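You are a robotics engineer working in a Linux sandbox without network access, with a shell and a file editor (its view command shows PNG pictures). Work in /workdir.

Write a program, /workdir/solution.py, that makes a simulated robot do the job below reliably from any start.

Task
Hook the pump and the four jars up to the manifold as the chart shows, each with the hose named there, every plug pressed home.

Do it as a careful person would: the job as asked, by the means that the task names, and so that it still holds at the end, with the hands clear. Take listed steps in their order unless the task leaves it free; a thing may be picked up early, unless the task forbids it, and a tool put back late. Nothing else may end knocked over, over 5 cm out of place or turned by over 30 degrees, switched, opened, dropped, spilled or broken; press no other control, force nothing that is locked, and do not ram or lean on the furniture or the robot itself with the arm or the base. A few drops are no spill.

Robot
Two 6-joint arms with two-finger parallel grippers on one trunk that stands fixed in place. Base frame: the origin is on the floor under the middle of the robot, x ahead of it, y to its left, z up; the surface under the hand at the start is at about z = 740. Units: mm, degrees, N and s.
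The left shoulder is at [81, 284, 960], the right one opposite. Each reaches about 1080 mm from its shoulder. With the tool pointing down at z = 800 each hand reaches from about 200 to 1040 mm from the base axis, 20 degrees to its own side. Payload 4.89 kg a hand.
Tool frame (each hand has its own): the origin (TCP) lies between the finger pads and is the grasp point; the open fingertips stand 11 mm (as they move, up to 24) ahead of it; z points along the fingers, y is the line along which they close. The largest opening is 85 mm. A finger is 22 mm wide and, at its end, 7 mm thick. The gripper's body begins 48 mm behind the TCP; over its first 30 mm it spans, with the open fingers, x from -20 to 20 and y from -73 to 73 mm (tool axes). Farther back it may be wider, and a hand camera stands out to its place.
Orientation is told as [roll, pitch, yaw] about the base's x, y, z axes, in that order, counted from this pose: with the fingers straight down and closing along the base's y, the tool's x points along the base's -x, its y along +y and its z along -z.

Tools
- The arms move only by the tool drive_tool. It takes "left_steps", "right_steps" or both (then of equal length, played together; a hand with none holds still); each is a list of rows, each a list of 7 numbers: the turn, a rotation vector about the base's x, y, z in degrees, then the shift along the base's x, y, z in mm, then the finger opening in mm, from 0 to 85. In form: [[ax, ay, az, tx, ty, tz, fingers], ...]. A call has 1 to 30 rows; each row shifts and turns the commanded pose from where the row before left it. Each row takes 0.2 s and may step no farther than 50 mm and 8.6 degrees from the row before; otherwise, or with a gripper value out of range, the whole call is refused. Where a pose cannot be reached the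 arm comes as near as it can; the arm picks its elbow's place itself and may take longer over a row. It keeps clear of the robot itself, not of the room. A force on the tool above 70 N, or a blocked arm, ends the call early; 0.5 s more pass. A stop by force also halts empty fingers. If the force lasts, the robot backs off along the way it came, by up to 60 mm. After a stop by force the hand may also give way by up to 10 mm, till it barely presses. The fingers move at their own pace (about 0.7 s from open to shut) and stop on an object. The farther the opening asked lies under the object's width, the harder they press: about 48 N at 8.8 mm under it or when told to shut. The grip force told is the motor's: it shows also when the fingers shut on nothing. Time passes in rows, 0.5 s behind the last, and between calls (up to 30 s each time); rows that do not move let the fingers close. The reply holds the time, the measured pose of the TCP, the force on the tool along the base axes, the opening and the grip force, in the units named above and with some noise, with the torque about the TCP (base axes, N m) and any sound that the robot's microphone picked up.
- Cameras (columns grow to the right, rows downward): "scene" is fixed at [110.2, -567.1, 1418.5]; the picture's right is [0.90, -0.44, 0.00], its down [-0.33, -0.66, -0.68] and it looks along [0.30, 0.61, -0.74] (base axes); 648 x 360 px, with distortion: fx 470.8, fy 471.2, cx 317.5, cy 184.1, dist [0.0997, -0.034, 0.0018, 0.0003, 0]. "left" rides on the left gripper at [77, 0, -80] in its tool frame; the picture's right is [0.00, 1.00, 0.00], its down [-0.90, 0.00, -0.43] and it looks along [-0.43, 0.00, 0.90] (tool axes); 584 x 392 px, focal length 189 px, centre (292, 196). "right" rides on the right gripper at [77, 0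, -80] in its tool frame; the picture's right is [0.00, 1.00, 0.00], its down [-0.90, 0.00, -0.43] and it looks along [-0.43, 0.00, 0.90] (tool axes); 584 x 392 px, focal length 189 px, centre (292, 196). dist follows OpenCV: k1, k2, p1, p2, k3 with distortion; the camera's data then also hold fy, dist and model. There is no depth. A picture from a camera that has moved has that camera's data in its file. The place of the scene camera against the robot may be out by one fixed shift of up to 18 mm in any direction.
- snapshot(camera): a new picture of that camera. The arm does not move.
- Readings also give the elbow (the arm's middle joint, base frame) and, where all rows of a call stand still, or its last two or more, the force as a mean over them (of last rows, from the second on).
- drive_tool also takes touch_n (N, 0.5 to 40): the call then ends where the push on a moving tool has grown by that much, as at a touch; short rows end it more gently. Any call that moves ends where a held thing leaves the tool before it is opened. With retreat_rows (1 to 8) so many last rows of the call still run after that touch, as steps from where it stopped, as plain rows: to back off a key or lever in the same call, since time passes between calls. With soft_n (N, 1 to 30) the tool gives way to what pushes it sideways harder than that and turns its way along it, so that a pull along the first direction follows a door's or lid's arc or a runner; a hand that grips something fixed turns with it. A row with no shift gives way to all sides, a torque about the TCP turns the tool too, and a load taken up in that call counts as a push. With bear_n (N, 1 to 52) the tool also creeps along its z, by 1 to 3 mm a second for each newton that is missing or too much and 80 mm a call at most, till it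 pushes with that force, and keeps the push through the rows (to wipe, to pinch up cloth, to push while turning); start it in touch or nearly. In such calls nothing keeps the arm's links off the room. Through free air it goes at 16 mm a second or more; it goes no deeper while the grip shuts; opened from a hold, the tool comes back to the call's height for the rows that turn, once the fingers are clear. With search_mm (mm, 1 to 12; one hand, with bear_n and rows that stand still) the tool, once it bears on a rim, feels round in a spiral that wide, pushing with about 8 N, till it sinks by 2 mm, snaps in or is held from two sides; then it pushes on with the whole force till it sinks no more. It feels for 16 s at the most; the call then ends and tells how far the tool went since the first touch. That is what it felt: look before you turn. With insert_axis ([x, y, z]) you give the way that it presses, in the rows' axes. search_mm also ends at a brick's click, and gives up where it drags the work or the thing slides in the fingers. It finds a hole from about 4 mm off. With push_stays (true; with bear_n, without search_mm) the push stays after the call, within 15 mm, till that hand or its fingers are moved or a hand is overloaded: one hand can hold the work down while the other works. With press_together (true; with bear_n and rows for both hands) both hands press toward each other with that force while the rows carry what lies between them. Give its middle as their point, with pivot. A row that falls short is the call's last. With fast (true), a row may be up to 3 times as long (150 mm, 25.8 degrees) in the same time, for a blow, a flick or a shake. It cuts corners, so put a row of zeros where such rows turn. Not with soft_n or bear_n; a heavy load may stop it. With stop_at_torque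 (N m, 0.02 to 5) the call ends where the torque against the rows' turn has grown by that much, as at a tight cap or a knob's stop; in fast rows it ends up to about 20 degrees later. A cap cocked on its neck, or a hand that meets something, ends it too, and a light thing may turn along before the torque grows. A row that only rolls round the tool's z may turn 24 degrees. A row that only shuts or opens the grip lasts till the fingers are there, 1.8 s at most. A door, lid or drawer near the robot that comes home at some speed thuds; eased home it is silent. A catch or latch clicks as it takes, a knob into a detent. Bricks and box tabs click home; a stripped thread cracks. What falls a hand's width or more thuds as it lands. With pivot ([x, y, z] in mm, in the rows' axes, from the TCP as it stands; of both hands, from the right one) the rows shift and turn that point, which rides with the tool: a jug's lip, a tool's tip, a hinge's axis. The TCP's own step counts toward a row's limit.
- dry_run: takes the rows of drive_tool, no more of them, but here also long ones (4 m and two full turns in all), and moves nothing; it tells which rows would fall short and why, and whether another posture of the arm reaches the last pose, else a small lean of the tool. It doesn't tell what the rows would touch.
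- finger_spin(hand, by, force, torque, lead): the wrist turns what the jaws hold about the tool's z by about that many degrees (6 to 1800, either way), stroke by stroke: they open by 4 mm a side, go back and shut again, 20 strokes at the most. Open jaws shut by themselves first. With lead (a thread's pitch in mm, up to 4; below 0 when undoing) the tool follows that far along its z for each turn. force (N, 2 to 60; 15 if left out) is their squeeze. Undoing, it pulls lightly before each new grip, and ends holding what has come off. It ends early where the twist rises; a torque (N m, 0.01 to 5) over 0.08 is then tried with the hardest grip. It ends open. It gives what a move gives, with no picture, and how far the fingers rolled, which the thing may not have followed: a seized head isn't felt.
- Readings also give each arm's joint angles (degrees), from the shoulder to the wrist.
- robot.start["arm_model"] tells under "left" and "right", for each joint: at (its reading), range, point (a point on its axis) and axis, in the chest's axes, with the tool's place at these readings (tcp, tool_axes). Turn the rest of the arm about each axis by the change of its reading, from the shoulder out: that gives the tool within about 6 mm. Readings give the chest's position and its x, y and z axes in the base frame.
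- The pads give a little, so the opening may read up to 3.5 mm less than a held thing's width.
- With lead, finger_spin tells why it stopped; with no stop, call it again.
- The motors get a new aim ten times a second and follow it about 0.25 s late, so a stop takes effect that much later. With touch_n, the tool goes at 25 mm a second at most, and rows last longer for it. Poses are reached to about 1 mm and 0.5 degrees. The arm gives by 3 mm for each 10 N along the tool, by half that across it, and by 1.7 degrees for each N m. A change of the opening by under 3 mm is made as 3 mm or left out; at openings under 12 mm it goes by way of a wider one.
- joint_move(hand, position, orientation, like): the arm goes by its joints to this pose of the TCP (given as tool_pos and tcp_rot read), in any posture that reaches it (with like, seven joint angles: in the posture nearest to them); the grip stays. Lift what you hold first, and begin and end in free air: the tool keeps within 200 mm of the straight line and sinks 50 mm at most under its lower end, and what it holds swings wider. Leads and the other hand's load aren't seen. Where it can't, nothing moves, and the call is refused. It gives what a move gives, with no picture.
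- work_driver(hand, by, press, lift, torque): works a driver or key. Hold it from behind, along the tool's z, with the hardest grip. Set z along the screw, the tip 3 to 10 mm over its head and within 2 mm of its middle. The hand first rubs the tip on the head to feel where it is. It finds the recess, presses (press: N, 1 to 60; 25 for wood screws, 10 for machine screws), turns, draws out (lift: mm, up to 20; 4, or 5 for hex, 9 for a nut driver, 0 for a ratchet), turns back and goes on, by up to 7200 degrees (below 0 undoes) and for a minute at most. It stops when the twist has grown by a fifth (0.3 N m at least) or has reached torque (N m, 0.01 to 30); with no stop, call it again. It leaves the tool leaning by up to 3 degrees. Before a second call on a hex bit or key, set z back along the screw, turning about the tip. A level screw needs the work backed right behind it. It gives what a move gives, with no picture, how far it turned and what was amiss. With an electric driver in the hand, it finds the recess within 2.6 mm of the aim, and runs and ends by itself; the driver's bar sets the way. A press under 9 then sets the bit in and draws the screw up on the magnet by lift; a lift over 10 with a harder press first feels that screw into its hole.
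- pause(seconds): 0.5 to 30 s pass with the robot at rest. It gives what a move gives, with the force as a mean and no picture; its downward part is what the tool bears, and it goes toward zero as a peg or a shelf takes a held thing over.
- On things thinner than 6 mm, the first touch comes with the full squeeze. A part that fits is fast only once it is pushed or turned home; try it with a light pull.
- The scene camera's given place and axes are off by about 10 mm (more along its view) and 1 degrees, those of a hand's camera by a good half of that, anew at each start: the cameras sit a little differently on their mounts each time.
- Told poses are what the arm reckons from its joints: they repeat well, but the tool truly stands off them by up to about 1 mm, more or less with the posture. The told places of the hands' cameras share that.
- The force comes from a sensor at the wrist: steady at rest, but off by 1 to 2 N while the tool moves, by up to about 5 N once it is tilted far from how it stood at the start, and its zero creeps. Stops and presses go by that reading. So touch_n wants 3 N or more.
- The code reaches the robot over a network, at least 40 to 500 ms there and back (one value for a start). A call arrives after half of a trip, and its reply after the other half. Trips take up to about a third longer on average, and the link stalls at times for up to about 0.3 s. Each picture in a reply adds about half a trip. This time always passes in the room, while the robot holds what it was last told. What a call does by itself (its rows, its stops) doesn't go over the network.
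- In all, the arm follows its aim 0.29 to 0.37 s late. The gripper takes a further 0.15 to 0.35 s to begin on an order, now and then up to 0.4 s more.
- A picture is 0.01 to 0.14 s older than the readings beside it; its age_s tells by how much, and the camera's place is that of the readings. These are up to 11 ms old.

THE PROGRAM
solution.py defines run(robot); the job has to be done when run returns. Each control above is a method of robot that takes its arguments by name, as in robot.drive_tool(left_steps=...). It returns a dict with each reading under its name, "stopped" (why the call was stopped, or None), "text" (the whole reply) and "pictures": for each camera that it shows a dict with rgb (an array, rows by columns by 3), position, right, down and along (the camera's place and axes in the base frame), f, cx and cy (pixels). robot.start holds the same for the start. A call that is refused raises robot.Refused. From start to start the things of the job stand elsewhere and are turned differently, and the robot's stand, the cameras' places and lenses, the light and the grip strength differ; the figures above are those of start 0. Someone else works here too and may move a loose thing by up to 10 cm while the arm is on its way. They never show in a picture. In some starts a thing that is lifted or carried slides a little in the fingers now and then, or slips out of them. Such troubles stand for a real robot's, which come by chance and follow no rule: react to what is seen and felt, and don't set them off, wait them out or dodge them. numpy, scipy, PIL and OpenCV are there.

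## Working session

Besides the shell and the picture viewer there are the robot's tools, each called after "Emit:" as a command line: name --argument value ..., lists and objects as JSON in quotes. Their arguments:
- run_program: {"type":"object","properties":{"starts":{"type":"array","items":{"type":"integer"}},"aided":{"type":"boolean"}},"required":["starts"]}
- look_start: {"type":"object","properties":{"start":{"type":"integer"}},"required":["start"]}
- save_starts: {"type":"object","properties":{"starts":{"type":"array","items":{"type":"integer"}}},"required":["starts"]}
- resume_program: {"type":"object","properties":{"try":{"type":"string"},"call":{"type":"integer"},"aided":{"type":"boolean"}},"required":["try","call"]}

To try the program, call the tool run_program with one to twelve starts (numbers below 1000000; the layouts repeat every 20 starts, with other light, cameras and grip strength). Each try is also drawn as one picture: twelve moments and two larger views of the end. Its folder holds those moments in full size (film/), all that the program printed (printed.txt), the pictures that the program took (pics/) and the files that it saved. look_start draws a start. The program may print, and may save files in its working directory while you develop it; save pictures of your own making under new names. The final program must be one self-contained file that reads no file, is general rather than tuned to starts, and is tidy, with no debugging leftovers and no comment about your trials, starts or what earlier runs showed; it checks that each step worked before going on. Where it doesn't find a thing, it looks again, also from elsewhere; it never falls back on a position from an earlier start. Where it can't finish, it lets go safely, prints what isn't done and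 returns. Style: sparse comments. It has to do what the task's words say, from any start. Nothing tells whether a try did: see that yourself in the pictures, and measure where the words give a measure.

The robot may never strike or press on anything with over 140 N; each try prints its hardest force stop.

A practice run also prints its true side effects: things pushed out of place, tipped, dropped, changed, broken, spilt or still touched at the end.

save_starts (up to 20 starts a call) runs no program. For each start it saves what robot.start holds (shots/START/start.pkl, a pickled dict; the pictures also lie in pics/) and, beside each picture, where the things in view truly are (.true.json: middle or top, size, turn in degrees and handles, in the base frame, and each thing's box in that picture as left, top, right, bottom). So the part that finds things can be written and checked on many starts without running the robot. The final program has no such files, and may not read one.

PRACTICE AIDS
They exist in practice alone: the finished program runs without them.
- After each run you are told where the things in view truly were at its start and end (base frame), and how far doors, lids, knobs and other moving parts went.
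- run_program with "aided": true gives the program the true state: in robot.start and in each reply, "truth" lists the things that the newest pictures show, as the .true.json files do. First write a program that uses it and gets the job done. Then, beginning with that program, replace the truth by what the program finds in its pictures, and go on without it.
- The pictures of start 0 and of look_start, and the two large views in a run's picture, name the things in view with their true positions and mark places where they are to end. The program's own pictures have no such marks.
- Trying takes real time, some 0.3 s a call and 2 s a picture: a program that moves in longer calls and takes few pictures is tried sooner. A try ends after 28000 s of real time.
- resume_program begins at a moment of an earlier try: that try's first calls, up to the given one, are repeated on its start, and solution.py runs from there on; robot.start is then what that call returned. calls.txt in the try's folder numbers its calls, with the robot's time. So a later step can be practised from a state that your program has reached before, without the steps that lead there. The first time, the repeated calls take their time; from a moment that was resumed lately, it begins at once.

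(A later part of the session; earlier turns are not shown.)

View /tmp/m0.png

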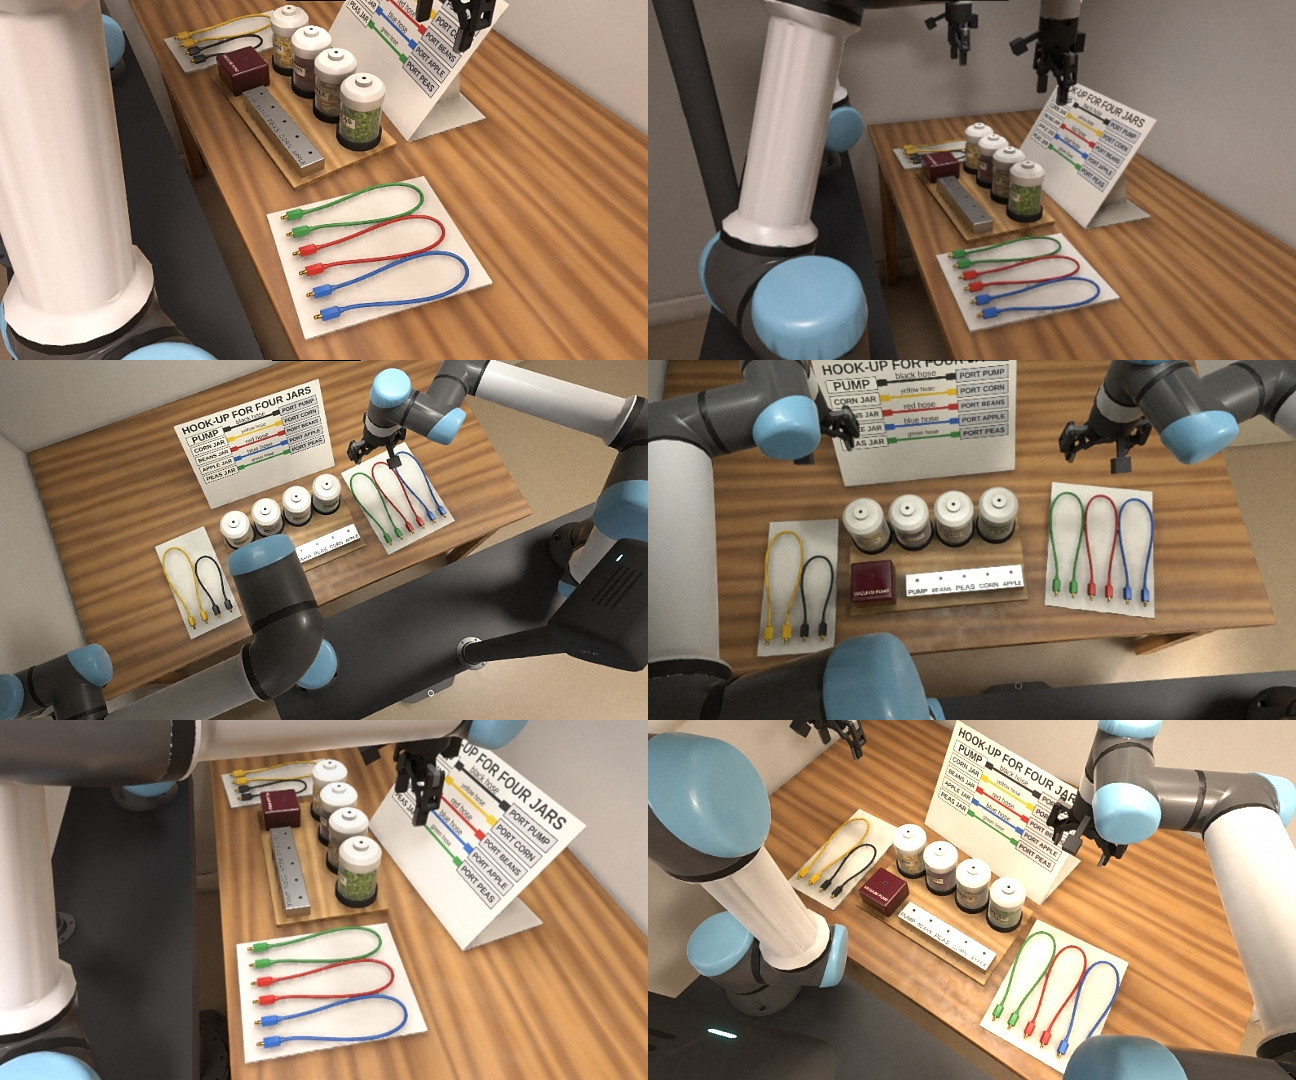

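View /tmp/m1.png

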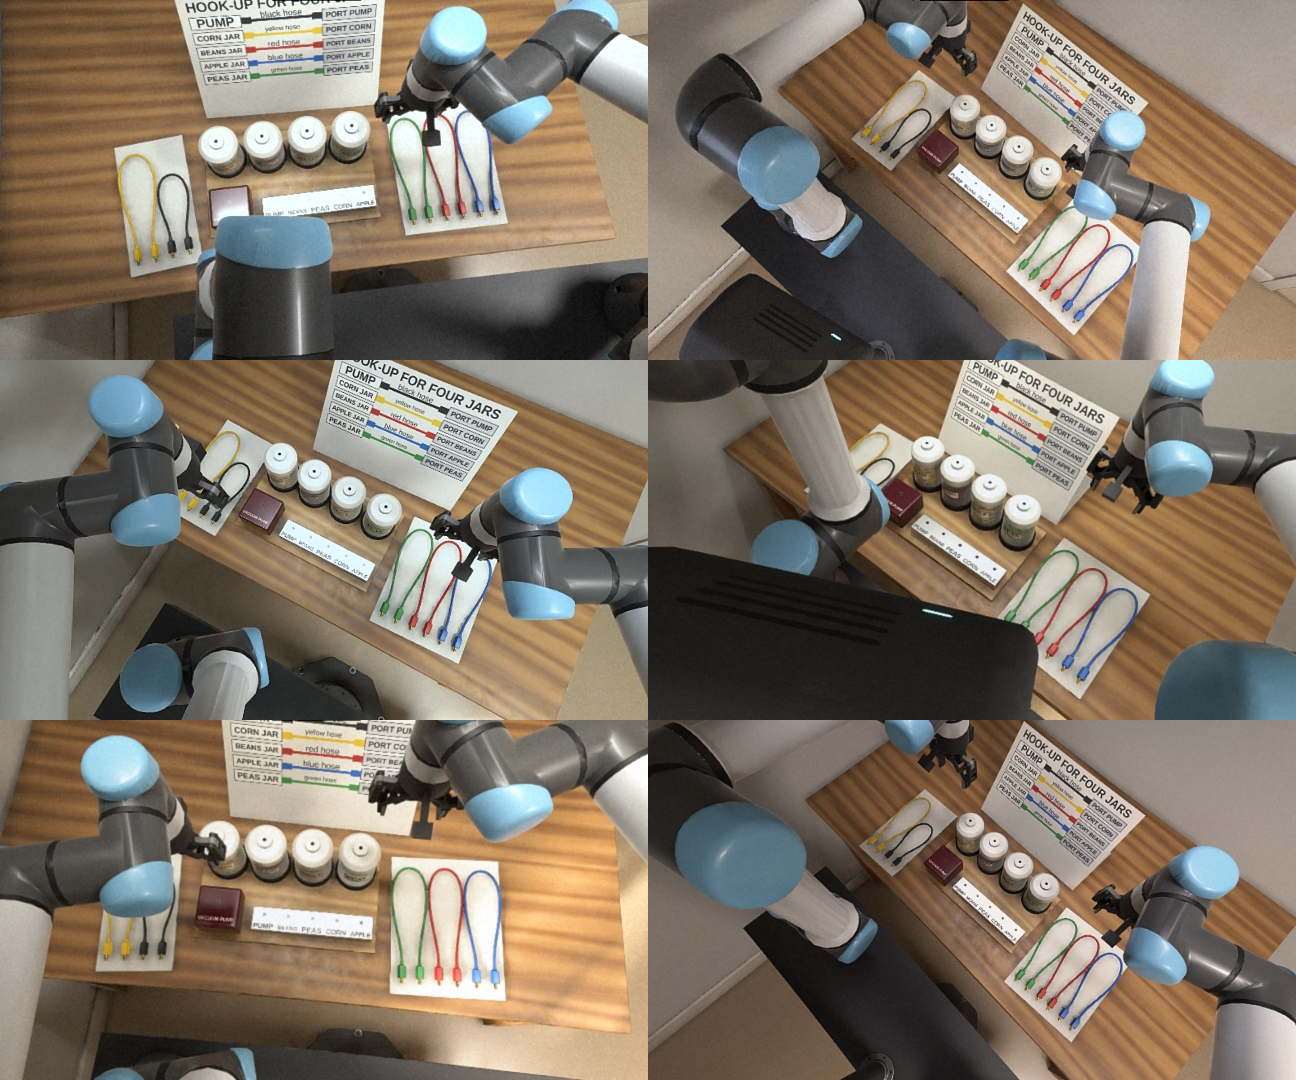

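View /tmp/m2.png

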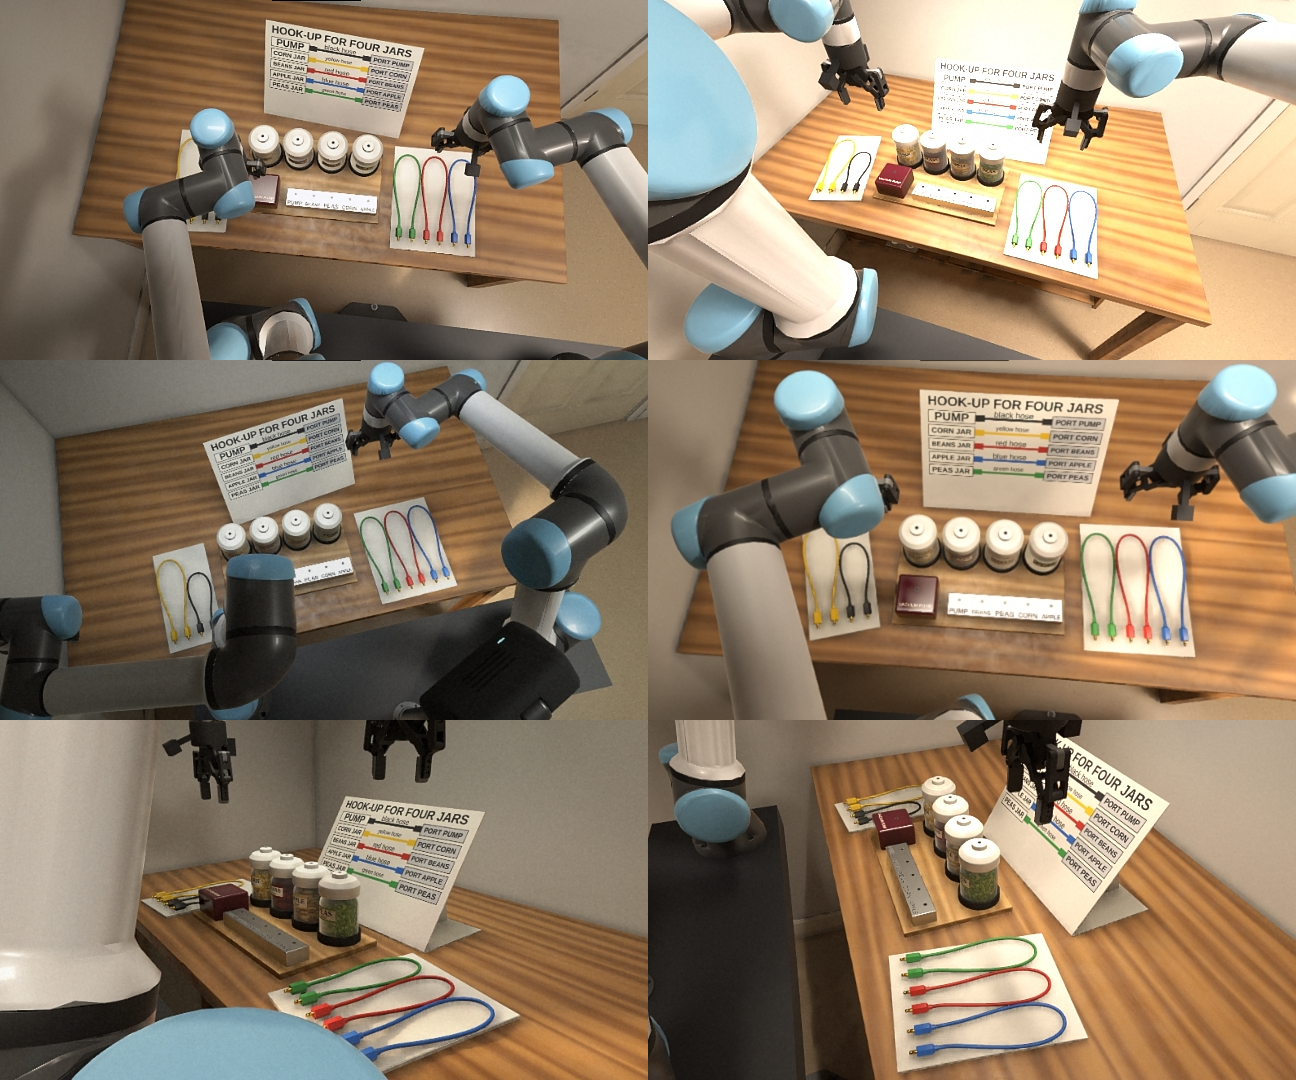

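```bash
cd /workdir; python3 -c "
import json,pickle,numpy as np
for i in range(20):
    d=pickle.load(open(f'shots/{i}/start.pkl','rb'))
    T={}
    for c in ['scene','left','right']:
        t=json.load(open(f'shots/{i}/pics/000_{c}.true.json'))['things']
        for x in t: T[(x['name'],tuple(x['centre']))]=x
    print(i,d['left_tool_pos'],d['left_tcp_rot'],d['right_tool_pos'],d['right_tcp_rot'],d['chest position'],[ (c,d['pictures'][c]['rgb'].shape[:2],round(d['pictures'][c]['f'])) for c in d['pictures']])
    print('   ',[(k[0].split()[0][:3],)+tuple(int(v) for v in k[1]) for k in T if 'plug' in k[0]], [(k,T[k]['yaw']) for k in T if 'hose' not in k[0]])
    for c in ['left','right']:
        p=d['pictures'][c]; print('      ',np.round(p['position']-d[c+'_tool_pos'],1),p['along'], p.get('dist'))
"
python3 -c "
import cv2,numpy as np
ims=[cv2.imread(f'shots/{i}/pics/000_scene.png') for i in (18,19,3)]
ims=[cv2.resize(i,(648,360)) for i in ims]
a=cv2.imread('shots/3/pics/000_scene.png'); print(a.shape)
h,w=a.shape[:2]
cv2.imwrite('/tmp/m3.png',np.vstack([np.hstack(ims[:2]),cv2.resize(a[:int(h*.9),int(w*.1):int(w*.85)],(1296,860),interpolation=cv2.INTER_CUBIC)]))
"
```

```text
0 [520.0, 355.0, 1005.6] [0.0, 0.0, 0.0] [553.0, -91.8, 1048.8] [0.0, 0.0, 0.0] [0.2, -0.0, 959.9] [('scene', (360, 648), 471), ('right', (392, 584), 189), ('left', (392, 584), 189)]
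    [('bla', 292, 472, 756), ('bla', 294, 434, 756), ('yel', 288, 548, 756), ('yel', 290, 510, 756), ('red', 291, -173, 756), ('red', 286, -211, 756), ('blu', 280, -250, 756), ('blu', 274, -288, 756), ('gre', 303, -96, 756), ('gre', 297, -133, 756)] [(('corn jar with adapter', (489.0, 321.0, 825.0)), -86.0)]
       [-77.6  -0.2  80.8] [ 0.4288 -0.0011 -0.9034] None
       [-77.5  -0.1  81.8] [ 0.4294  0.     -0.9031] None
1 [502.6, 481.8, 1062.0] [0.0, 0.0, 0.0] [560.3, 0.3, 1088.4] [0.0, -0.1, 0.1] [0.0, 0.1, 960.0] [('scene', (360, 648), 480), ('right', (392, 584), 189), ('left', (392, 584), 189)]
    [('bla', 358, 509, 756), ('bla', 360, 471, 756), ('yel', 354, 585, 756), ('yel', 356, 547, 756), ('red', 342, -121, 756), ('red', 343, -159, 756), ('blu', 343, -199, 756), ('blu', 344, -237, 756), ('gre', 342, -43, 756), ('gre', 342, -81, 756)] [(('corn jar with adapter', (532.0, 368.0, 825.0)), -85.0)]
       [-77.8  -0.7  80.9] [ 0.4291  0.     -0.9033] None
       [-77.5   0.   81.9] [ 4.318e-01  4.000e-04 -9.019e-01] None
2 [207.5, 912.6, 1044.7] [0.0, 0.0, 0.0] [469.4, 68.5, 1064.2] [0.0, 0.0, 0.0] [0.1, -0.1, 959.8] [('scene', (360, 648), 480), ('right', (392, 584), 189), ('left', (392, 584), 189)]
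    [('bla', 315, 617, 756), ('bla', 316, 579, 756), ('yel', 313, 693, 756), ('yel', 314, 655, 756), ('red', 316, -23, 756), ('red', 318, -61, 756), ('blu', 321, -101, 756), ('blu', 324, -139, 756), ('gre', 310, 55, 756), ('gre', 313, 17, 756)] [(('peas jar with adapter', (504.0, 181.0, 825.0)), -90.0)]
       [-77.3  -0.7  81. ] [ 4.295e-01 -7.000e-04 -9.031e-01] None
       [-77.2   0.1  81.9] [ 4.300e-01 -3.000e-04 -9.028e-01] None
3 [597.4, 400.9, 1056.6] [0.0, 0.0, 0.0] [553.3, -90.9, 1028.8] [0.0, 0.0, 0.0] [0.0, 0.1, 960.1] [('scene', (360, 648), 480), ('right', (392, 584), 189), ('left', (392, 584), 189)]
    [('bla', 326, 519, 756), ('bla', 324, 481, 756), ('yel', 328, 595, 756), ('yel', 327, 557, 756), ('red', 360, -116, 756), ('red', 352, -153, 756), ('blu', 344, -192, 756), ('blu', 336, -229, 756), ('gre', 376, -39, 756), ('gre', 368, -77, 756)] [(('corn jar with adapter', (537.0, 368.0, 825.0)), -90.0)]
       [-77.7  -0.9  81. ] [ 4.312e-01 -7.000e-04 -9.023e-01] None
       [-77.4   0.2  81.8] [ 0.4313 -0.0013 -0.9022] None
4 [614.5, 456.1, 1095.2] [0.0, 0.0, 0.0] [559.4, -30.3, 1024.0] [0.0, 0.0, 0.0] [-0.0, -0.1, 960.1] [('scene', (360, 648), 447), ('right', (392, 584), 189), ('left', (392, 584), 189)]
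    [('bla', 294, 460, 756), ('bla', 298, 422, 756), ('yel', 285, 535, 756), ('yel', 289, 497, 756), ('red', 278, -156, 756), ('red', 278, -194, 756), ('blu', 277, -234, 756), ('blu', 277, -272, 756), ('gre', 279, -78, 756), ('gre', 279, -116, 756)] [(('peas jar with adapter', (504.0, 31.0, 825.0)), -90.0)]
       [-77.8  -0.7  80.9] [ 0.4304 -0.001  -0.9026] None
       [-77.5   0.1  81.9] [ 4.310e-01  1.000e-04 -9.024e-01] None
5 [532.2, 549.1, 1048.0] [0.0, 0.0, 0.0] [560.1, -31.1, 1062.6] [0.0, 0.0, -0.1] [0.1, 0.1, 959.9] [('scene', (360, 648), 429), ('right', (392, 584), 189), ('left', (392, 584), 189)]
    [('bla', 325, 520, 756), ('bla', 327, 482, 756), ('yel', 322, 596, 756), ('yel', 324, 558, 756), ('red', 296, -113, 756), ('red', 299, -151, 756), ('blu', 302, -191, 756), ('gre', 290, -35, 756), ('gre', 293, -73, 756)] [(('peas jar with adapter', (511.0, 80.0, 825.0)), -90.0), (('corn jar with adapter', (512.0, 368.0, 825.0)), -90.0)]
       [-77.7  -1.   80.9] [ 4.300e-01  4.000e-04 -9.028e-01] None
       [-77.4   0.3  81.8] [ 4.296e-01 -3.000e-04 -9.031e-01] None
6 [232.3, 781.1, 1086.9] [0.0, 0.0, 0.0] [473.2, 32.1, 1008.1] [0.0, 0.0, 0.0] [-0.1, -0.1, 960.1] [('scene', (360, 648), 480), ('right', (392, 584), 189), ('left', (392, 584), 189)]
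    [('bla', 309, 560, 756), ('bla', 312, 522, 756), ('yel', 302, 636, 756), ('yel', 305, 598, 756), ('red', 314, -75, 756), ('red', 314, -113, 756), ('blu', 314, -153, 756), ('blu', 314, -191, 756), ('gre', 315, 3, 756), ('gre', 315, -35, 756)] [(('peas jar with adapter', (504.0, 131.0, 825.0)), -90.0)]
       [-80.1  -0.6  79.6] [ 0.4291 -0.002  -0.9033] None
       [-77.3   0.2  82. ] [ 0.4293 -0.0017 -0.9032] None
7 [566.1, 325.6, 1035.2] [0.0, 0.0, 0.2] [548.8, -114.9, 1006.0] [0.0, -0.1, -0.1] [0.2, 0.2, 960.0] [('scene', (360, 648), 480), ('right', (392, 584), 189), ('left', (392, 584), 189)]
    [('bla', 340, 403, 756), ('bla', 341, 365, 756), ('yel', 338, 479, 756), ('yel', 339, 441, 756), ('red', 337, -207, 756), ('red', 336, -245, 756), ('blu', 334, -285, 756), ('blu', 332, -323, 756), ('gre', 341, -129, 756), ('gre', 339, -167, 756)] [(('peas jar with adapter', (554.0, -19.0, 825.0)), -90.0)]
       [-77.7  -1.1  81.2] [ 0.431   0.0027 -0.9023] None
       [-77.4   0.5  82. ] [ 4.317e-01  4.000e-04 -9.021e-01] None
8 [394.7, 510.7, 1070.2] [-0.1, 0.1, 0.0] [560.2, 13.8, 1003.0] [0.0, -0.1, 0.0] [-0.0, -0.0, 960.0] [('scene', (360, 648), 393), ('right', (392, 584), 189), ('left', (392, 584), 189)]
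    [('bla', 411, 614, 756), ('bla', 410, 576, 756), ('yel', 414, 690, 756), ('yel', 413, 652, 756), ('red', 409, -13, 756), ('red', 410, -51, 756), ('blu', 412, -91, 756), ('blu', 414, -128, 756), ('gre', 405, 65, 756), ('gre', 407, 27, 756)] [(('peas jar with adapter', (604.0, 181.0, 825.0)), -90.0)]
       [-77.7  -0.4  81.3] [ 0.4278 -0.0024 -0.9039] None
       [-77.4   0.   82.1] [ 0.4298 -0.0022 -0.9029] None
9 [207.4, 912.3, 1054.2] [0.0, 0.1, 0.0] [559.8, 19.1, 990.2] [0.0, 0.0, 0.1] [0.0, -0.0, 960.0] [('scene', (360, 648), 430), ('right', (392, 584), 189), ('left', (392, 584), 189)]
    [('bla', 297, 609, 756), ('bla', 299, 571, 756), ('yel', 293, 685, 756), ('yel', 295, 647, 756), ('red', 298, -11, 756), ('red', 297, -49, 756), ('blu', 296, -89, 756), ('blu', 295, -127, 756), ('gre', 300, 67, 756), ('gre', 299, 29, 756)] [(('peas jar with adapter', (493.0, 179.0, 825.0)), -90.0)]
       [-77.6  -0.7  81.1] [ 4.276e-01  5.000e-04 -9.040e-01] None
       [-77.2   0.2  82. ] [ 0.4291  0.0017 -0.9033] None
10 [458.9, 381.1, 1015.4] [0.0, 0.0, 0.0] [559.8, 13.0, 1059.7] [0.0, -0.1, 0.1] [0.2, 0.1, 960.0] [('scene', (360, 648), 480), ('right', (392, 584), 189), ('left', (392, 584), 189)]
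    [('bla', 332, 520, 756), ('bla', 336, 482, 756), ('yel', 325, 596, 756), ('yel', 329, 558, 756), ('red', 336, -111, 756), ('red', 337, -149, 756), ('blu', 339, -189, 756), ('blu', 340, -227, 756), ('gre', 333, -33, 756), ('gre', 334, -71, 756)] [(('corn jar with adapter', (554.0, 369.0, 825.0)), -90.0)]
       [-77.7  -0.7  80.7] [ 4.314e-01 -6.000e-04 -9.022e-01] None
       [-77.5   0.1  82.2] [ 0.4318  0.     -0.902 ] None
11 [559.9, 393.5, 1027.5] [0.0, 0.0, 0.0] [540.0, -148.7, 1034.3] [0.0, 0.1, 0.0] [0.1, -0.1, 959.9] [('scene', (360, 648), 334), ('right', (392, 584), 189), ('left', (392, 584), 189)]
    [('bla', 329, 475, 756), ('bla', 331, 437, 756), ('yel', 325, 551, 756), ('yel', 327, 513, 756), ('red', 363, -170, 756), ('red', 365, -208, 756), ('blu', 368, -248, 756), ('blu', 371, -286, 756), ('gre', 357, -92, 756), ('gre', 360, -130, 756)] [(('corn jar with adapter', (554.0, 320.0, 825.0)), -87.0)]
       [-77.5  -0.8  81. ] [ 4.318e-01 -5.000e-04 -9.019e-01] None
       [-77.2   0.   81.7] [ 4.299e-01 -2.000e-04 -9.029e-01] None
12 [458.6, 448.3, 1022.4] [0.0, 0.0, 0.0] [556.6, -67.9, 1054.0] [0.0, 0.0, 0.0] [-0.2, -0.0, 959.8] [('scene', (360, 648), 480), ('right', (392, 584), 189), ('left', (392, 584), 189)]
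    [('bla', 393, 574, 756), ('bla', 396, 536, 756), ('yel', 389, 650, 756), ('yel', 391, 612, 756), ('red', 398, -61, 756), ('red', 398, -99, 756), ('blu', 398, -139, 756), ('blu', 398, -177, 756), ('gre', 398, 17, 756), ('gre', 398, -21, 756)] [(('corn jar with adapter', (604.0, 419.0, 825.0)), -90.0)]
       [-77.8  -0.8  80.8] [ 0.4313  0.001  -0.9022] None
       [-77.6   0.3  81.9] [ 4.306e-01  6.000e-04 -9.026e-01] None
13 [536.4, 445.5, 1059.0] [0.0, 0.0, 0.0] [559.2, -43.3, 1028.9] [0.0, 0.0, 0.0] [0.1, 0.1, 960.0] [('scene', (360, 648), 290), ('right', (392, 584), 189), ('left', (392, 584), 189)]
    [('bla', 476, 573, 756), ('bla', 485, 536, 756), ('yel', 456, 647, 756), ('yel', 466, 610, 756), ('red', 433, -67, 756), ('red', 433, -105, 756), ('blu', 433, -145, 756), ('blu', 432, -183, 756), ('gre', 433, 11, 756), ('gre', 433, -27, 756)] [(('corn jar with adapter', (654.0, 419.0, 825.0)), -90.0)]
       [-77.8  -0.3  80.9] [ 4.304e-01 -7.000e-04 -9.026e-01] None
       [-77.5   0.3  81.9] [ 0.4301 -0.0019 -0.9028] None
14 [260.1, 772.3, 1071.9] [-0.1, 0.0, 0.1] [610.2, -63.5, 1024.2] [0.0, 0.0, 0.0] [0.1, -0.0, 960.0] [('scene', (360, 648), 480), ('right', (392, 584), 189), ('left', (392, 584), 189)]
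    [('bla', 285, 514, 756), ('bla', 287, 476, 756), ('yel', 281, 590, 756), ('yel', 283, 552, 756), ('red', 281, -126, 756), ('red', 282, -164, 756), ('blu', 283, -204, 756), ('blu', 284, -242, 756), ('gre', 279, -48, 756), ('gre', 280, -86, 756)] [(('peas jar with adapter', (504.0, 81.0, 825.0)), -90.0)]
       [-77.4  -0.7  81. ] [ 0.4295 -0.0022 -0.9031] None
       [-77.2   0.1  81.9] [ 4.306e-01 -7.000e-04 -9.025e-01] None
15 [490.9, 491.9, 1094.0] [0.0, 0.0, 0.0] [559.8, -31.5, 1060.3] [0.0, -0.1, 0.0] [0.1, 0.1, 959.9] [('scene', (360, 648), 480), ('right', (392, 584), 189), ('left', (392, 584), 189)]
    [('bla', 368, 566, 756), ('bla', 378, 529, 756), ('yel', 349, 639, 756), ('yel', 358, 602, 756), ('red', 369, -71, 756), ('red', 370, -109, 756), ('blu', 370, -149, 756), ('blu', 371, -187, 756), ('gre', 367, 7, 756), ('gre', 368, -31, 756)] [(('corn jar with adapter', (535.0, 417.0, 825.0)), -90.0)]
       [-77.7  -0.6  80.7] [ 4.308e-01 -5.000e-04 -9.024e-01] None
       [-77.5  -0.1  81.7] [ 4.313e-01  4.000e-04 -9.021e-01] None
16 [433.5, 424.2, 1027.4] [0.0, 0.0, -0.1] [560.1, -7.2, 1088.2] [0.1, 0.0, 0.1] [0.0, -0.0, 960.0] [('scene', (360, 648), 438), ('right', (392, 584), 189), ('left', (392, 584), 189)]
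    [('bla', 352, 559, 756), ('bla', 355, 521, 756), ('yel', 347, 635, 756), ('yel', 349, 597, 756), ('red', 354, -63, 756), ('red', 348, -101, 756), ('blu', 343, -140, 756), ('blu', 338, -178, 756), ('gre', 365, 14, 756), ('gre', 359, -23, 756)] [(('corn jar with adapter', (554.0, 419.0, 825.0)), -90.0)]
       [-77.6  -0.5  80.7] [ 0.4309  0.     -0.9024] None
       [-77.2   0.   82. ] [ 0.4315  0.0029 -0.9022] None
17 [682.5, 384.2, 1042.2] [0.0, 0.0, 0.0] [547.0, -123.0, 1100.3] [0.1, -0.1, 0.0] [0.2, -0.3, 959.9] [('scene', (360, 648), 449), ('right', (392, 584), 189), ('left', (392, 584), 189)]
    [('bla', 357, 511, 756), ('bla', 362, 474, 756), ('yel', 348, 587, 756), ('yel', 353, 549, 756), ('red', 357, -122, 756), ('red', 352, -159, 756), ('blu', 346, -199, 756), ('blu', 341, -236, 756), ('gre', 369, -44, 756), ('gre', 363, -82, 756)] [(('corn jar with adapter', (554.0, 369.0, 825.0)), -90.0)]
       [-77.5  -0.6  80.9] [ 4.317e-01  4.000e-04 -9.020e-01] None
       [-77.7   0.2  81.7] [ 4.333e-01  7.000e-04 -9.013e-01] None
18 [579.0, 399.4, 1032.6] [0.0, 0.0, 0.0] [648.7, -119.8, 994.0] [0.0, 0.0, 0.0] [-0.1, -0.0, 960.2] [('scene', (360, 648), 411), ('right', (392, 584), 189), ('left', (392, 584), 189)]
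    [('bla', 419, 523, 756), ('bla', 425, 485, 756), ('yel', 405, 598, 756), ('yel', 412, 560, 756), ('red', 410, -118, 756), ('red', 403, -156, 756), ('blu', 396, -195, 756), ('blu', 389, -232, 756), ('gre', 424, -41, 756), ('gre', 417, -79, 756)] [(('corn jar with adapter', (588.0, 367.0, 825.0)), -90.0)]
       [-77.8  -0.9  81.2] [ 4.289e-01 -1.000e-04 -9.034e-01] None
       [-77.3   0.1  82.1] [ 4.286e-01 -1.000e-04 -9.035e-01] None
19 [493.2, 390.7, 1067.3] [0.0, 0.1, 0.0] [545.4, -127.4, 1064.8] [0.0, 0.0, 0.0] [0.1, 0.2, 959.9] [('scene', (360, 648), 480), ('right', (392, 584), 189), ('left', (392, 584), 189)]
    [('bla', 486, 476, 756), ('bla', 498, 440, 756), ('yel', 462, 548, 756), ('yel', 474, 512, 756), ('red', 465, -160, 756), ('red', 462, -198, 756), ('blu', 459, -238, 756), ('blu', 456, -276, 756), ('gre', 471, -82, 756), ('gre', 468, -120, 756)] [(('corn jar with adapter', (654.0, 319.0, 825.0)), -90.0)]
       [-77.7  -0.8  80.9] [ 4.286e-01  7.000e-04 -9.035e-01] None
       [-77.1   0.2  81.8] [ 4.294e-01  5.000e-04 -9.031e-01] None
(360, 648, 3)
```

View /tmp/m3.png

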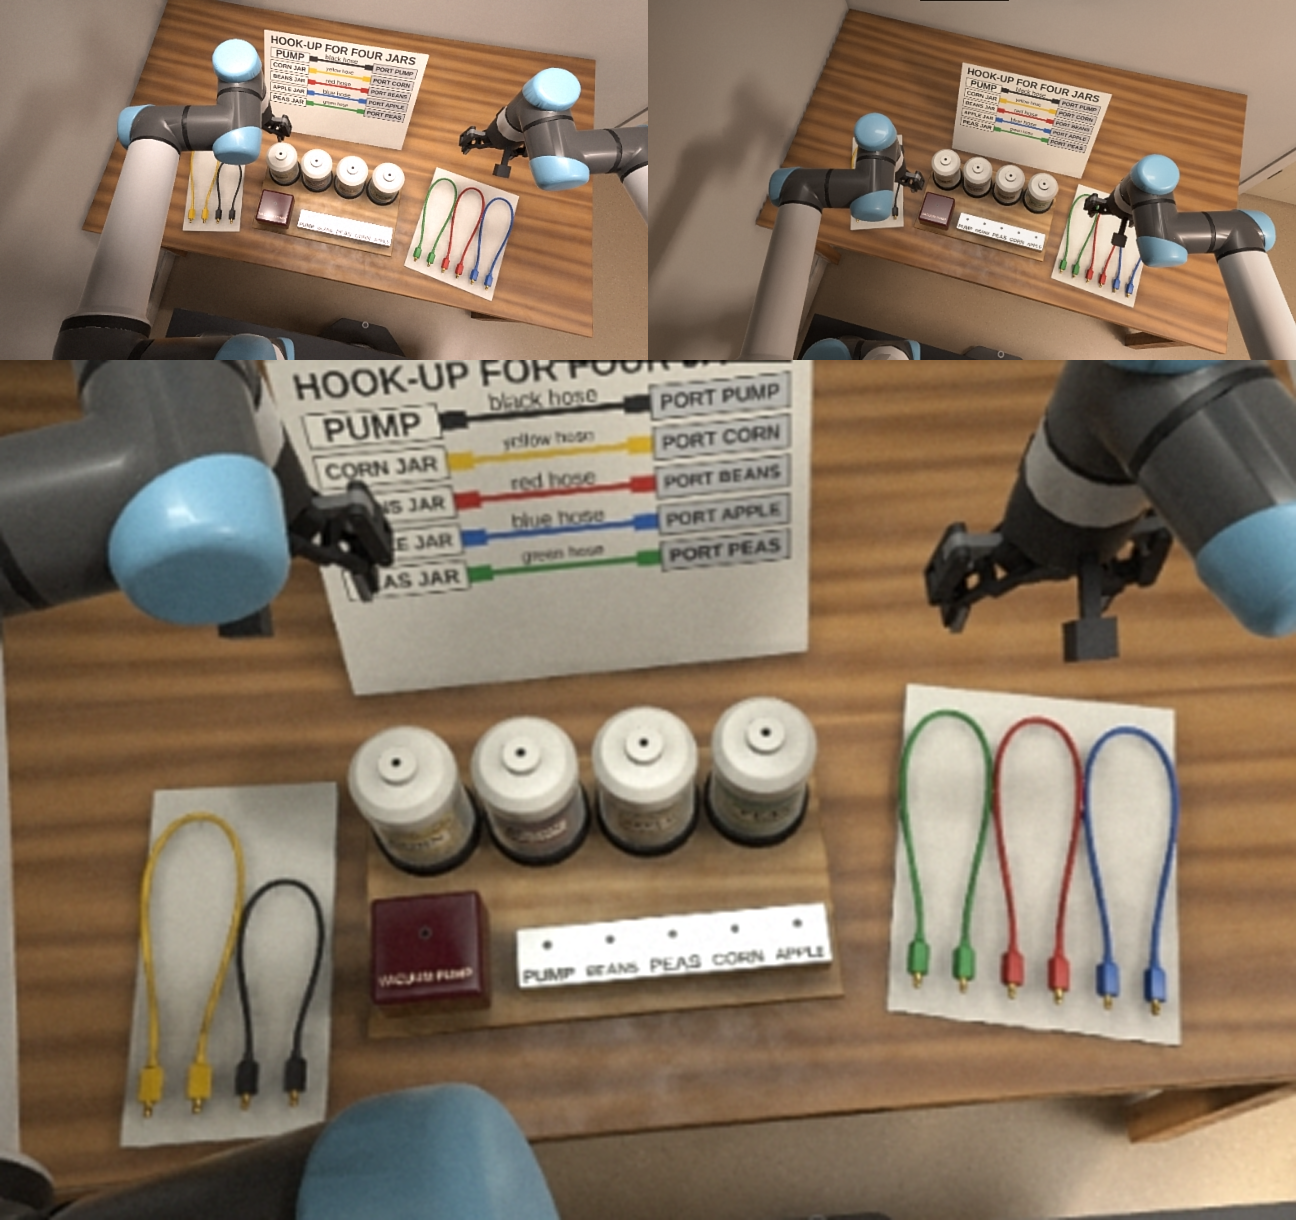

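```bash
mkdir -p /workdir/dev; cd /workdir; cat > dev/base.py <<'EOF'
import numpy as np, cv2, pickle, time
from scipy.spatial.transform import Rotation as Rot
R0=np.diag([-1.,1,-1])
def rot(ax,deg): return Rot.from_euler(ax,deg,degrees=True).as_matrix()
def pose(r,h): return np.array(r[h+'_tool_pos'],float), rot('xyz',r[h+'_tcp_rot'])@R0
class B:
    def __init__(s,robot):
        s.r=robot; s.last=robot.start; s.op={h:min(85,robot.start[h+'_opening']) for h in('left','right')}; s.log=[]
    def rows(s,h,p,R,op=None,step=45,ang=8):
        p0,Rc=pose(s.last,h)
        if op is not None: s.op[h]=op
        rv=Rot.from_matrix(R@Rc.T).as_rotvec(degrees=True); d=np.array(p)-p0
        n=int(max(1,np.ceil(np.linalg.norm(d)/step),np.ceil(np.linalg.norm(rv)/ang)))
        return [list(map(float,[*(rv/n),*(d/n),s.op[h]]))]*n
    def go(s,h,p,R,op=None,step=45,ang=8,**k):
        rows=s.rows(h,p,R,op,step,ang)
        for i in range(0,len(rows),30):
            s.drive(h,rows[i:i+30],**k)
        return s.last
    def drive(s,h,rows,**k):
        s.last=s.r.drive_tool(**{h+'_steps':rows},**k)
        r=s.last
        print(round(r['time'],1),h,r[h+'_tool_pos'],r[h+'_tcp_rot'],'F',r[h+'_ft_force'],'op',r[h+'_opening'],r['stopped'],list(r['pictures']))
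        return r
    def snap(s,c,tag=''):
        r=s.r.snapshot(camera=c)
        s.log.append((tag,c,r,s.last))
        return r
    def save(s): pickle.dump(s.log,open('log.pkl','wb'))
EOF
cat > dev/e1.py <<'EOF'
def run(robot):
    b=B(robot)
    print([x for x in dir(robot) if not x.startswith('_')])
    t=time.time()
    r=b.go('right',[380,-170,900],R0); print(r['text'], time.time()-t)
    r=b.snap('right'); print(r['text'], r.keys(), time.time()-t)
    b.go('right',[330,-133,820],R0); b.snap('right')
    b.go('right',[320,-133,800],rot('y',45)@R0,op=30); b.snap('right'); b.snap('scene')
    b.go('right',[380,-100,1000],R0,op=85)
    b.go('right',[400,100,1000],R0); b.snap('right')
    b.go('right',[380,130,860],R0); b.snap('right')
    b.go('right',[380,130,900],rot('y',-45)@R0); b.snap('right');b.snap('scene')
    b.go('right',[380,0,1000],R0)
    b.go('left',[400,330,1000],R0); b.snap('left')
    r=b.go('left',[380,480,900],R0); b.snap('left')
    print(robot.dry_run(left_steps=[[0,-45,0,0,-150,0,85]]))
    b.save()
EOF
cat dev/base.py dev/e1.py > solution.py
```

```text
(no output)
```

Emit:
run_program --starts '[0]' --aided true

```text
start 0: the program ran to its end; ended at 26 s after 21 calls; force stops 0; side effects: none; picture: runs/002_start0/film.png
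truly, at the start (base frame, mm): black hose middle [397.0, 460.0, 753.0]; black hose plug middle [292.0, 472.0, 756.0], turned 40.0 degrees; black hose plug middle [294.0, 434.0, 756.0], turned -34.0 degrees; yellow hose middle [426.0, 537.0, 752.0]; yellow hose plug middle [288.0, 548.0, 756.0], turned 17.0 degrees; yellow hose plug middle [290.0, 510.0, 756.0], turned -10.0 degrees; red hose middle [425.0, -212.0, 752.0]; red hose plug middle [291.0, -173.0, 756.0], turned 1.0 degrees; red hose plug middle [286.0, -211.0, 756.0], turned -18.0 degrees; blue hose middle [413.0, -290.0, 752.0]; blue hose plug middle [280.0, -250.0, 756.0], turned 2.0 degrees; blue hose plug middle [274.0, -288.0, 756.0], turned -22.0 degrees; green hose middle [437.0, -134.0, 752.0]; green hose plug middle [303.0, -96.0, 756.0], turned 5.0 degrees; green hose plug middle [297.0, -133.0, 756.0], turned -19.0 degrees; corn jar with adapter middle [489.0, 321.0, 825.0], turned -86.0 degrees
truly, at the end (base frame, mm): black hose middle [397.0, 460.0, 753.0]; black hose plug middle [292.0, 472.0, 756.0], turned 40.0 degrees; black hose plug middle [294.0, 434.0, 756.0], turned -34.0 degrees; yellow hose middle [426.0, 537.0, 752.0]; yellow hose plug middle [288.0, 548.0, 756.0], turned 17.0 degrees; yellow hose plug middle [290.0, 510.0, 756.0], turned -10.0 degrees; red hose middle [425.0, -212.0, 752.0]; red hose plug middle [291.0, -173.0, 756.0], turned 1.0 degrees; red hose plug middle [286.0, -211.0, 756.0], turned -18.0 degrees; blue hose middle [413.0, -290.0, 752.0]; blue hose plug middle [280.0, -250.0, 756.0], turned 2.0 degrees; blue hose plug middle [274.0, -288.0, 756.0], turned -22.0 degrees; green hose middle [437.0, -134.0, 752.0]; green hose plug middle [303.0,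 -96.0, 756.0], turned 5.0 degrees; green hose plug middle [297.0, -133.0, 756.0], turned -19.0 degrees; short hose board middle [405.0, 498.0, 744.0], turned -87.0 degrees
e', 'centre': [397.0, 460.0, 753.0], 'corners': [[316.0, 474.0, 756.0], [318.0, 436.0, 756.0], [457.0, 440.0, 751.0], [463.0, 479.0, 751.0]], 'top_z': 756.0}, {'name': 'black hose plug', 'centre': [292.0, 472.0, 756.0], 'size': [16.0, 18.0, 40.0], 'yaw': 40.0, 'tilt': 90, 'foot_top_z': [748.0, 764.0]}, {'name': 'black hose plug', 'centre': [294.0, 434.0, 756.0], 'size': [16.0, 18.0, 40.0], 'yaw': -34.0, 'tilt': 90, 'foot_top_z': [748.0, 764.0]}, {'name': 'yellow hose', 'centre': [426.0, 537.0, 752.0], 'corners': [[312.0, 550.0, 756.0], [314.0, 512.0, 756.0], [519.0, 519.0, 751.0], [516.0, 567.0, 751.0]], 'top_z': 756.0}, {'name': 'yellow hose plug', 'centre': [288.0, 548.0, 756.0], 'size': [16.0, 18.0, 40.0], 'yaw': 17.0, 'tilt': 90, 'foot_top_z': [748.0, 764.0]}, {'name': 'yellow hose plug', 'centre': [290.0, 510.0, 756.0], 'size': [16.0, 18.0, 40.0], 'yaw': -10.0, 'tilt': 90, 'foot_top_z': [748.0, 764.0]}, {'name': 'red hose', 'centre': [425.0, -212.0, 752.0], 'corners': [[309.0, -214.0, 756.0], [513.0, -249.0, 751.0], [526.0, -212.0, 751.0], [315.0, -176.0, 756.0]], 'top_z': 756.0}, {'name': 'red hose plug', 'centre': [291.0, -173.0, 756.0], 'size': [16.0, 18.0, 40.0], 'yaw': 1.0, 'tilt': 90, 'foot_top_z': [748.0, 764.0]}, {'name': 'red hose plug', 'centre': [286.0, -211.0, 756.0], 'size': [16.0, 18.0, 40.0], 'yaw': -18.0, 'tilt': 90, 'foot_top_z': [748.0, 764.0]}, {'name': 'blue hose', 'centre': [413.0, -290.0, 752.0], 'corners': [[298.0, -291.0, 756.0], [500.0, -328.0, 751.0], [508.0, -281.0, 751.0], [303.0, -254.0, 756.0]], 'top_z': 756.0}, {'name': 'blue hose plug', 'centre': [280.0, -250.0, 756.0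], 'size': [16.0, 18.0, 40.0], 'yaw': 2.0, 'tilt': 90, 'foot_top_z': [748.0, 764.0]}, {'name': 'blue hose plug', 'centre': [274.0, -288.0, 756.0], 'size': [16.0, 18.0, 40.0], 'yaw': -22.0, 'tilt': 90, 'foot_top_z': [748.0, 764.0]}, {'name': 'green hose', 'centre': [437.0, -134.0, 752.0], 'corners': [[321.0, -137.0, 756.0], [524.0, -170.0, 751.0], [531.0, -124.0, 751.0], [327.0, -99.0, 756.0]], 'top_z': 756.0}, {'name': 'green hose plug', 'centre': [303.0, -96.0, 756.0], 'size': [16.0, 18.0, 40.0], 'yaw': 5.0, 'tilt': 90, 'foot_top_z': [748.0, 764.0]}, {'name': 'green hose plug', 'centre': [297.0, -133.0, 756.0], 'size': [16.0, 18.0, 40.0], 'yaw': -19.0, 'tilt': 90, 'foot_top_z': [748.0, 764.0]}, {'name': 'short hose board', 'centre': [405.0, 498.0, 744.0], 'size': [160.0, 310.0, 8.0], 'yaw': -87.0, 'tilt': 0, 'foot_top_z': [740.0, 748.0]}], 'pictures': {}}
```

```bash
cd /workdir; ls -R runs/002_start0; cut -c1-900 runs/002_start0/printed.txt; cat runs/002_start0/calls.txt | cut -c1-200
```

```text
runs/002_start0:
calls.txt
film
film.png
log.pkl
pics
printed.txt
solution.py

runs/002_start0/film:
00_0s.png
01_7s.png
02_7s.png
03_8s.png
04_8s.png
05_14s.png
06_14s.png
07_18s.png
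08_18s.png
09_24s.png
10_24s.png
11_26s.png

runs/002_start0/pics:
000_left.json
000_left.png
000_right.json
000_right.png
000_scene.json
000_scene.png
002_right.json
002_right.png
004_right.json
004_right.png
007_right.json
007_right.png
008_scene.json
008_scene.png
011_right.json
011_right.png
014_right.json
014_right.png
016_right.json
016_right.png
017_scene.json
017_scene.png
020_left.json
020_left.png
023_left.json
023_left.png
['Refused', 'start']
2.1 right [380.2, -170.3, 899.8] [0.1, -0.1, 0.0] F [0.1, 0.5, 0.4] op 85.3 None []
time: 2.1
left_tool_pos: [520.0, 355.0, 1005.6]
left_tcp_rot: [-0.1, 0.0, 0.0]
left_ft_force: [-0.2, -0.1, -0.1]
left_moment: [0.01, -0.02, 0.0]
left_opening: 85.3
left_grasp_force: 0.1
left_joint angles: [-8.8, -3.0, 0.0, 113.4, 110.4, 89.9, -8.8]
left_elbow: [39.0, 410.0, 1384.2]
right_tool_pos: [380.2, -170.3, 899.8]
right_tcp_rot: [0.1, -0.1, 0.0]
right_ft_force: [0.1, 0.5, 0.4]
right_moment: [-0.08, 0.03, 0.02]
right_opening: 85.3
right_grasp_force: 0.0
right_joint angles: [18.7, -3.4, 0.0, 131.7, 128.4, 90.0, 18.7]
right_elbow: [34.0, -420.9, 1384.0]
right joints allow a turn about the tool's z of: [150.0, -190.0]
chest position: [0.2, -0.0, 959.9]
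chest axes: [[1.0, -0.0001, 0.0], [0.0001, 1.0, 0.0], [0.0, 0.0, 1.0]] 1.0876071453094482
taken dict_keys(['stopped', 'text', 'taken', 'truth', 'pictures']) 1.6333308219909668
4.1 right [329.7, -132.2, 820.3] [-0.1, -0.1, 0.0] F [0.0, 0.1, -0.1] op 85.3 None []
6.8 right [320.6, -132.9, 800.2] [0.1, 45.1, 0.2] F [-1.6, -2.3, 1.7] op 30.4 None []
9.9 right [379.5, -100.0, 1000.2] [0.2, 0.1, 0.0] F [0.0, -0.2, 0.2] op 84.8 None []
11.9 right [399.8, 100.1, 999.0] [-0.1, 0.1, 0.0] F [-0.4, -0.3, -0.2] op 84.8 None []
14.2 right [379.8, 129.8, 860.2] [0.1, 0.0, 0.0] F [0.2, 0.2, 0.6] op 84.8 None []
17.0 right [380.1, 129.5, 900.5] [0.3, -45.0, -0.3] F [0.5, 1.0, -0.3] op 84.8 None []
20.4 right [380.2, -0.1, 1000.0] [0.1, -0.1, 0.0] F [-0.4, -0.1, 0.0] op 84.8 None []
21.9 left [399.9, 330.6, 999.3] [0.0, -0.2, 0.0] F [0.2, -0.2, -0.2] op 85.3 None []
24.5 left [379.3, 480.1, 900.6] [-0.3, 0.0, 0.0] F [-0.4, 0.0, 0.1] op 85.3 None []
{'stopped': None, 'text': "left hand would fall short: row 1 (row 1: the arm would meet the robot's body; short by 71.0 mm and 21.0 degrees; another posture of the arm reaches the last pose)", 'left hand would fall short': "row 1 (row 1: the arm would meet the robot's body; short by 71.0 mm and 21.0 degrees; another posture of the arm reaches the last pose)", 'truth': [{'name': 'black hose', 'centre': [397.0, 460.0, 753.0], 'corners': [[316.0, 474.0, 756.0], [318.0, 436.0, 756.0], [457.0, 440.0, 751.0], [463.0, 479.0, 751.0]], 'top_z': 756.0}, {'name': 'black hose plug', 'centre': [292.0, 472.0, 756.0], 'size': [16.0, 18.0, 40.0], 'yaw': 40.0, 'tilt': 90, 'foot_top_z': [748.0, 764.0]}, {'name': 'black hose plug', 'centre': [294.0, 434.0, 756.0], 'size': [16.0, 18.0, 40.0], 'yaw': -34.0, 'tilt': 90, 'foot_top_z': [748.0, 764.0]}, {'name': 'yellow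 hose', 'centre': [426.0, 537.0, 752.0], 'c
1 2.1 s drive_tool
2 2.4 s snapshot
3 4.1 s drive_tool
4 4.5 s snapshot
5 6.8 s drive_tool
6 7.1 s snapshot
7 7.6 s snapshot
8 9.9 s drive_tool
9 11.9 s drive_tool
10 12.3 s snapshot
11 14.2 s drive_tool
12 14.6 s snapshot
13 17.0 s drive_tool
14 17.4 s snapshot
15 17.9 s snapshot
16 20.4 s drive_tool
17 21.9 s drive_tool
18 22.3 s snapshot
19 24.5 s drive_tool
20 24.9 s snapshot
21 25.3 s dry_run
```

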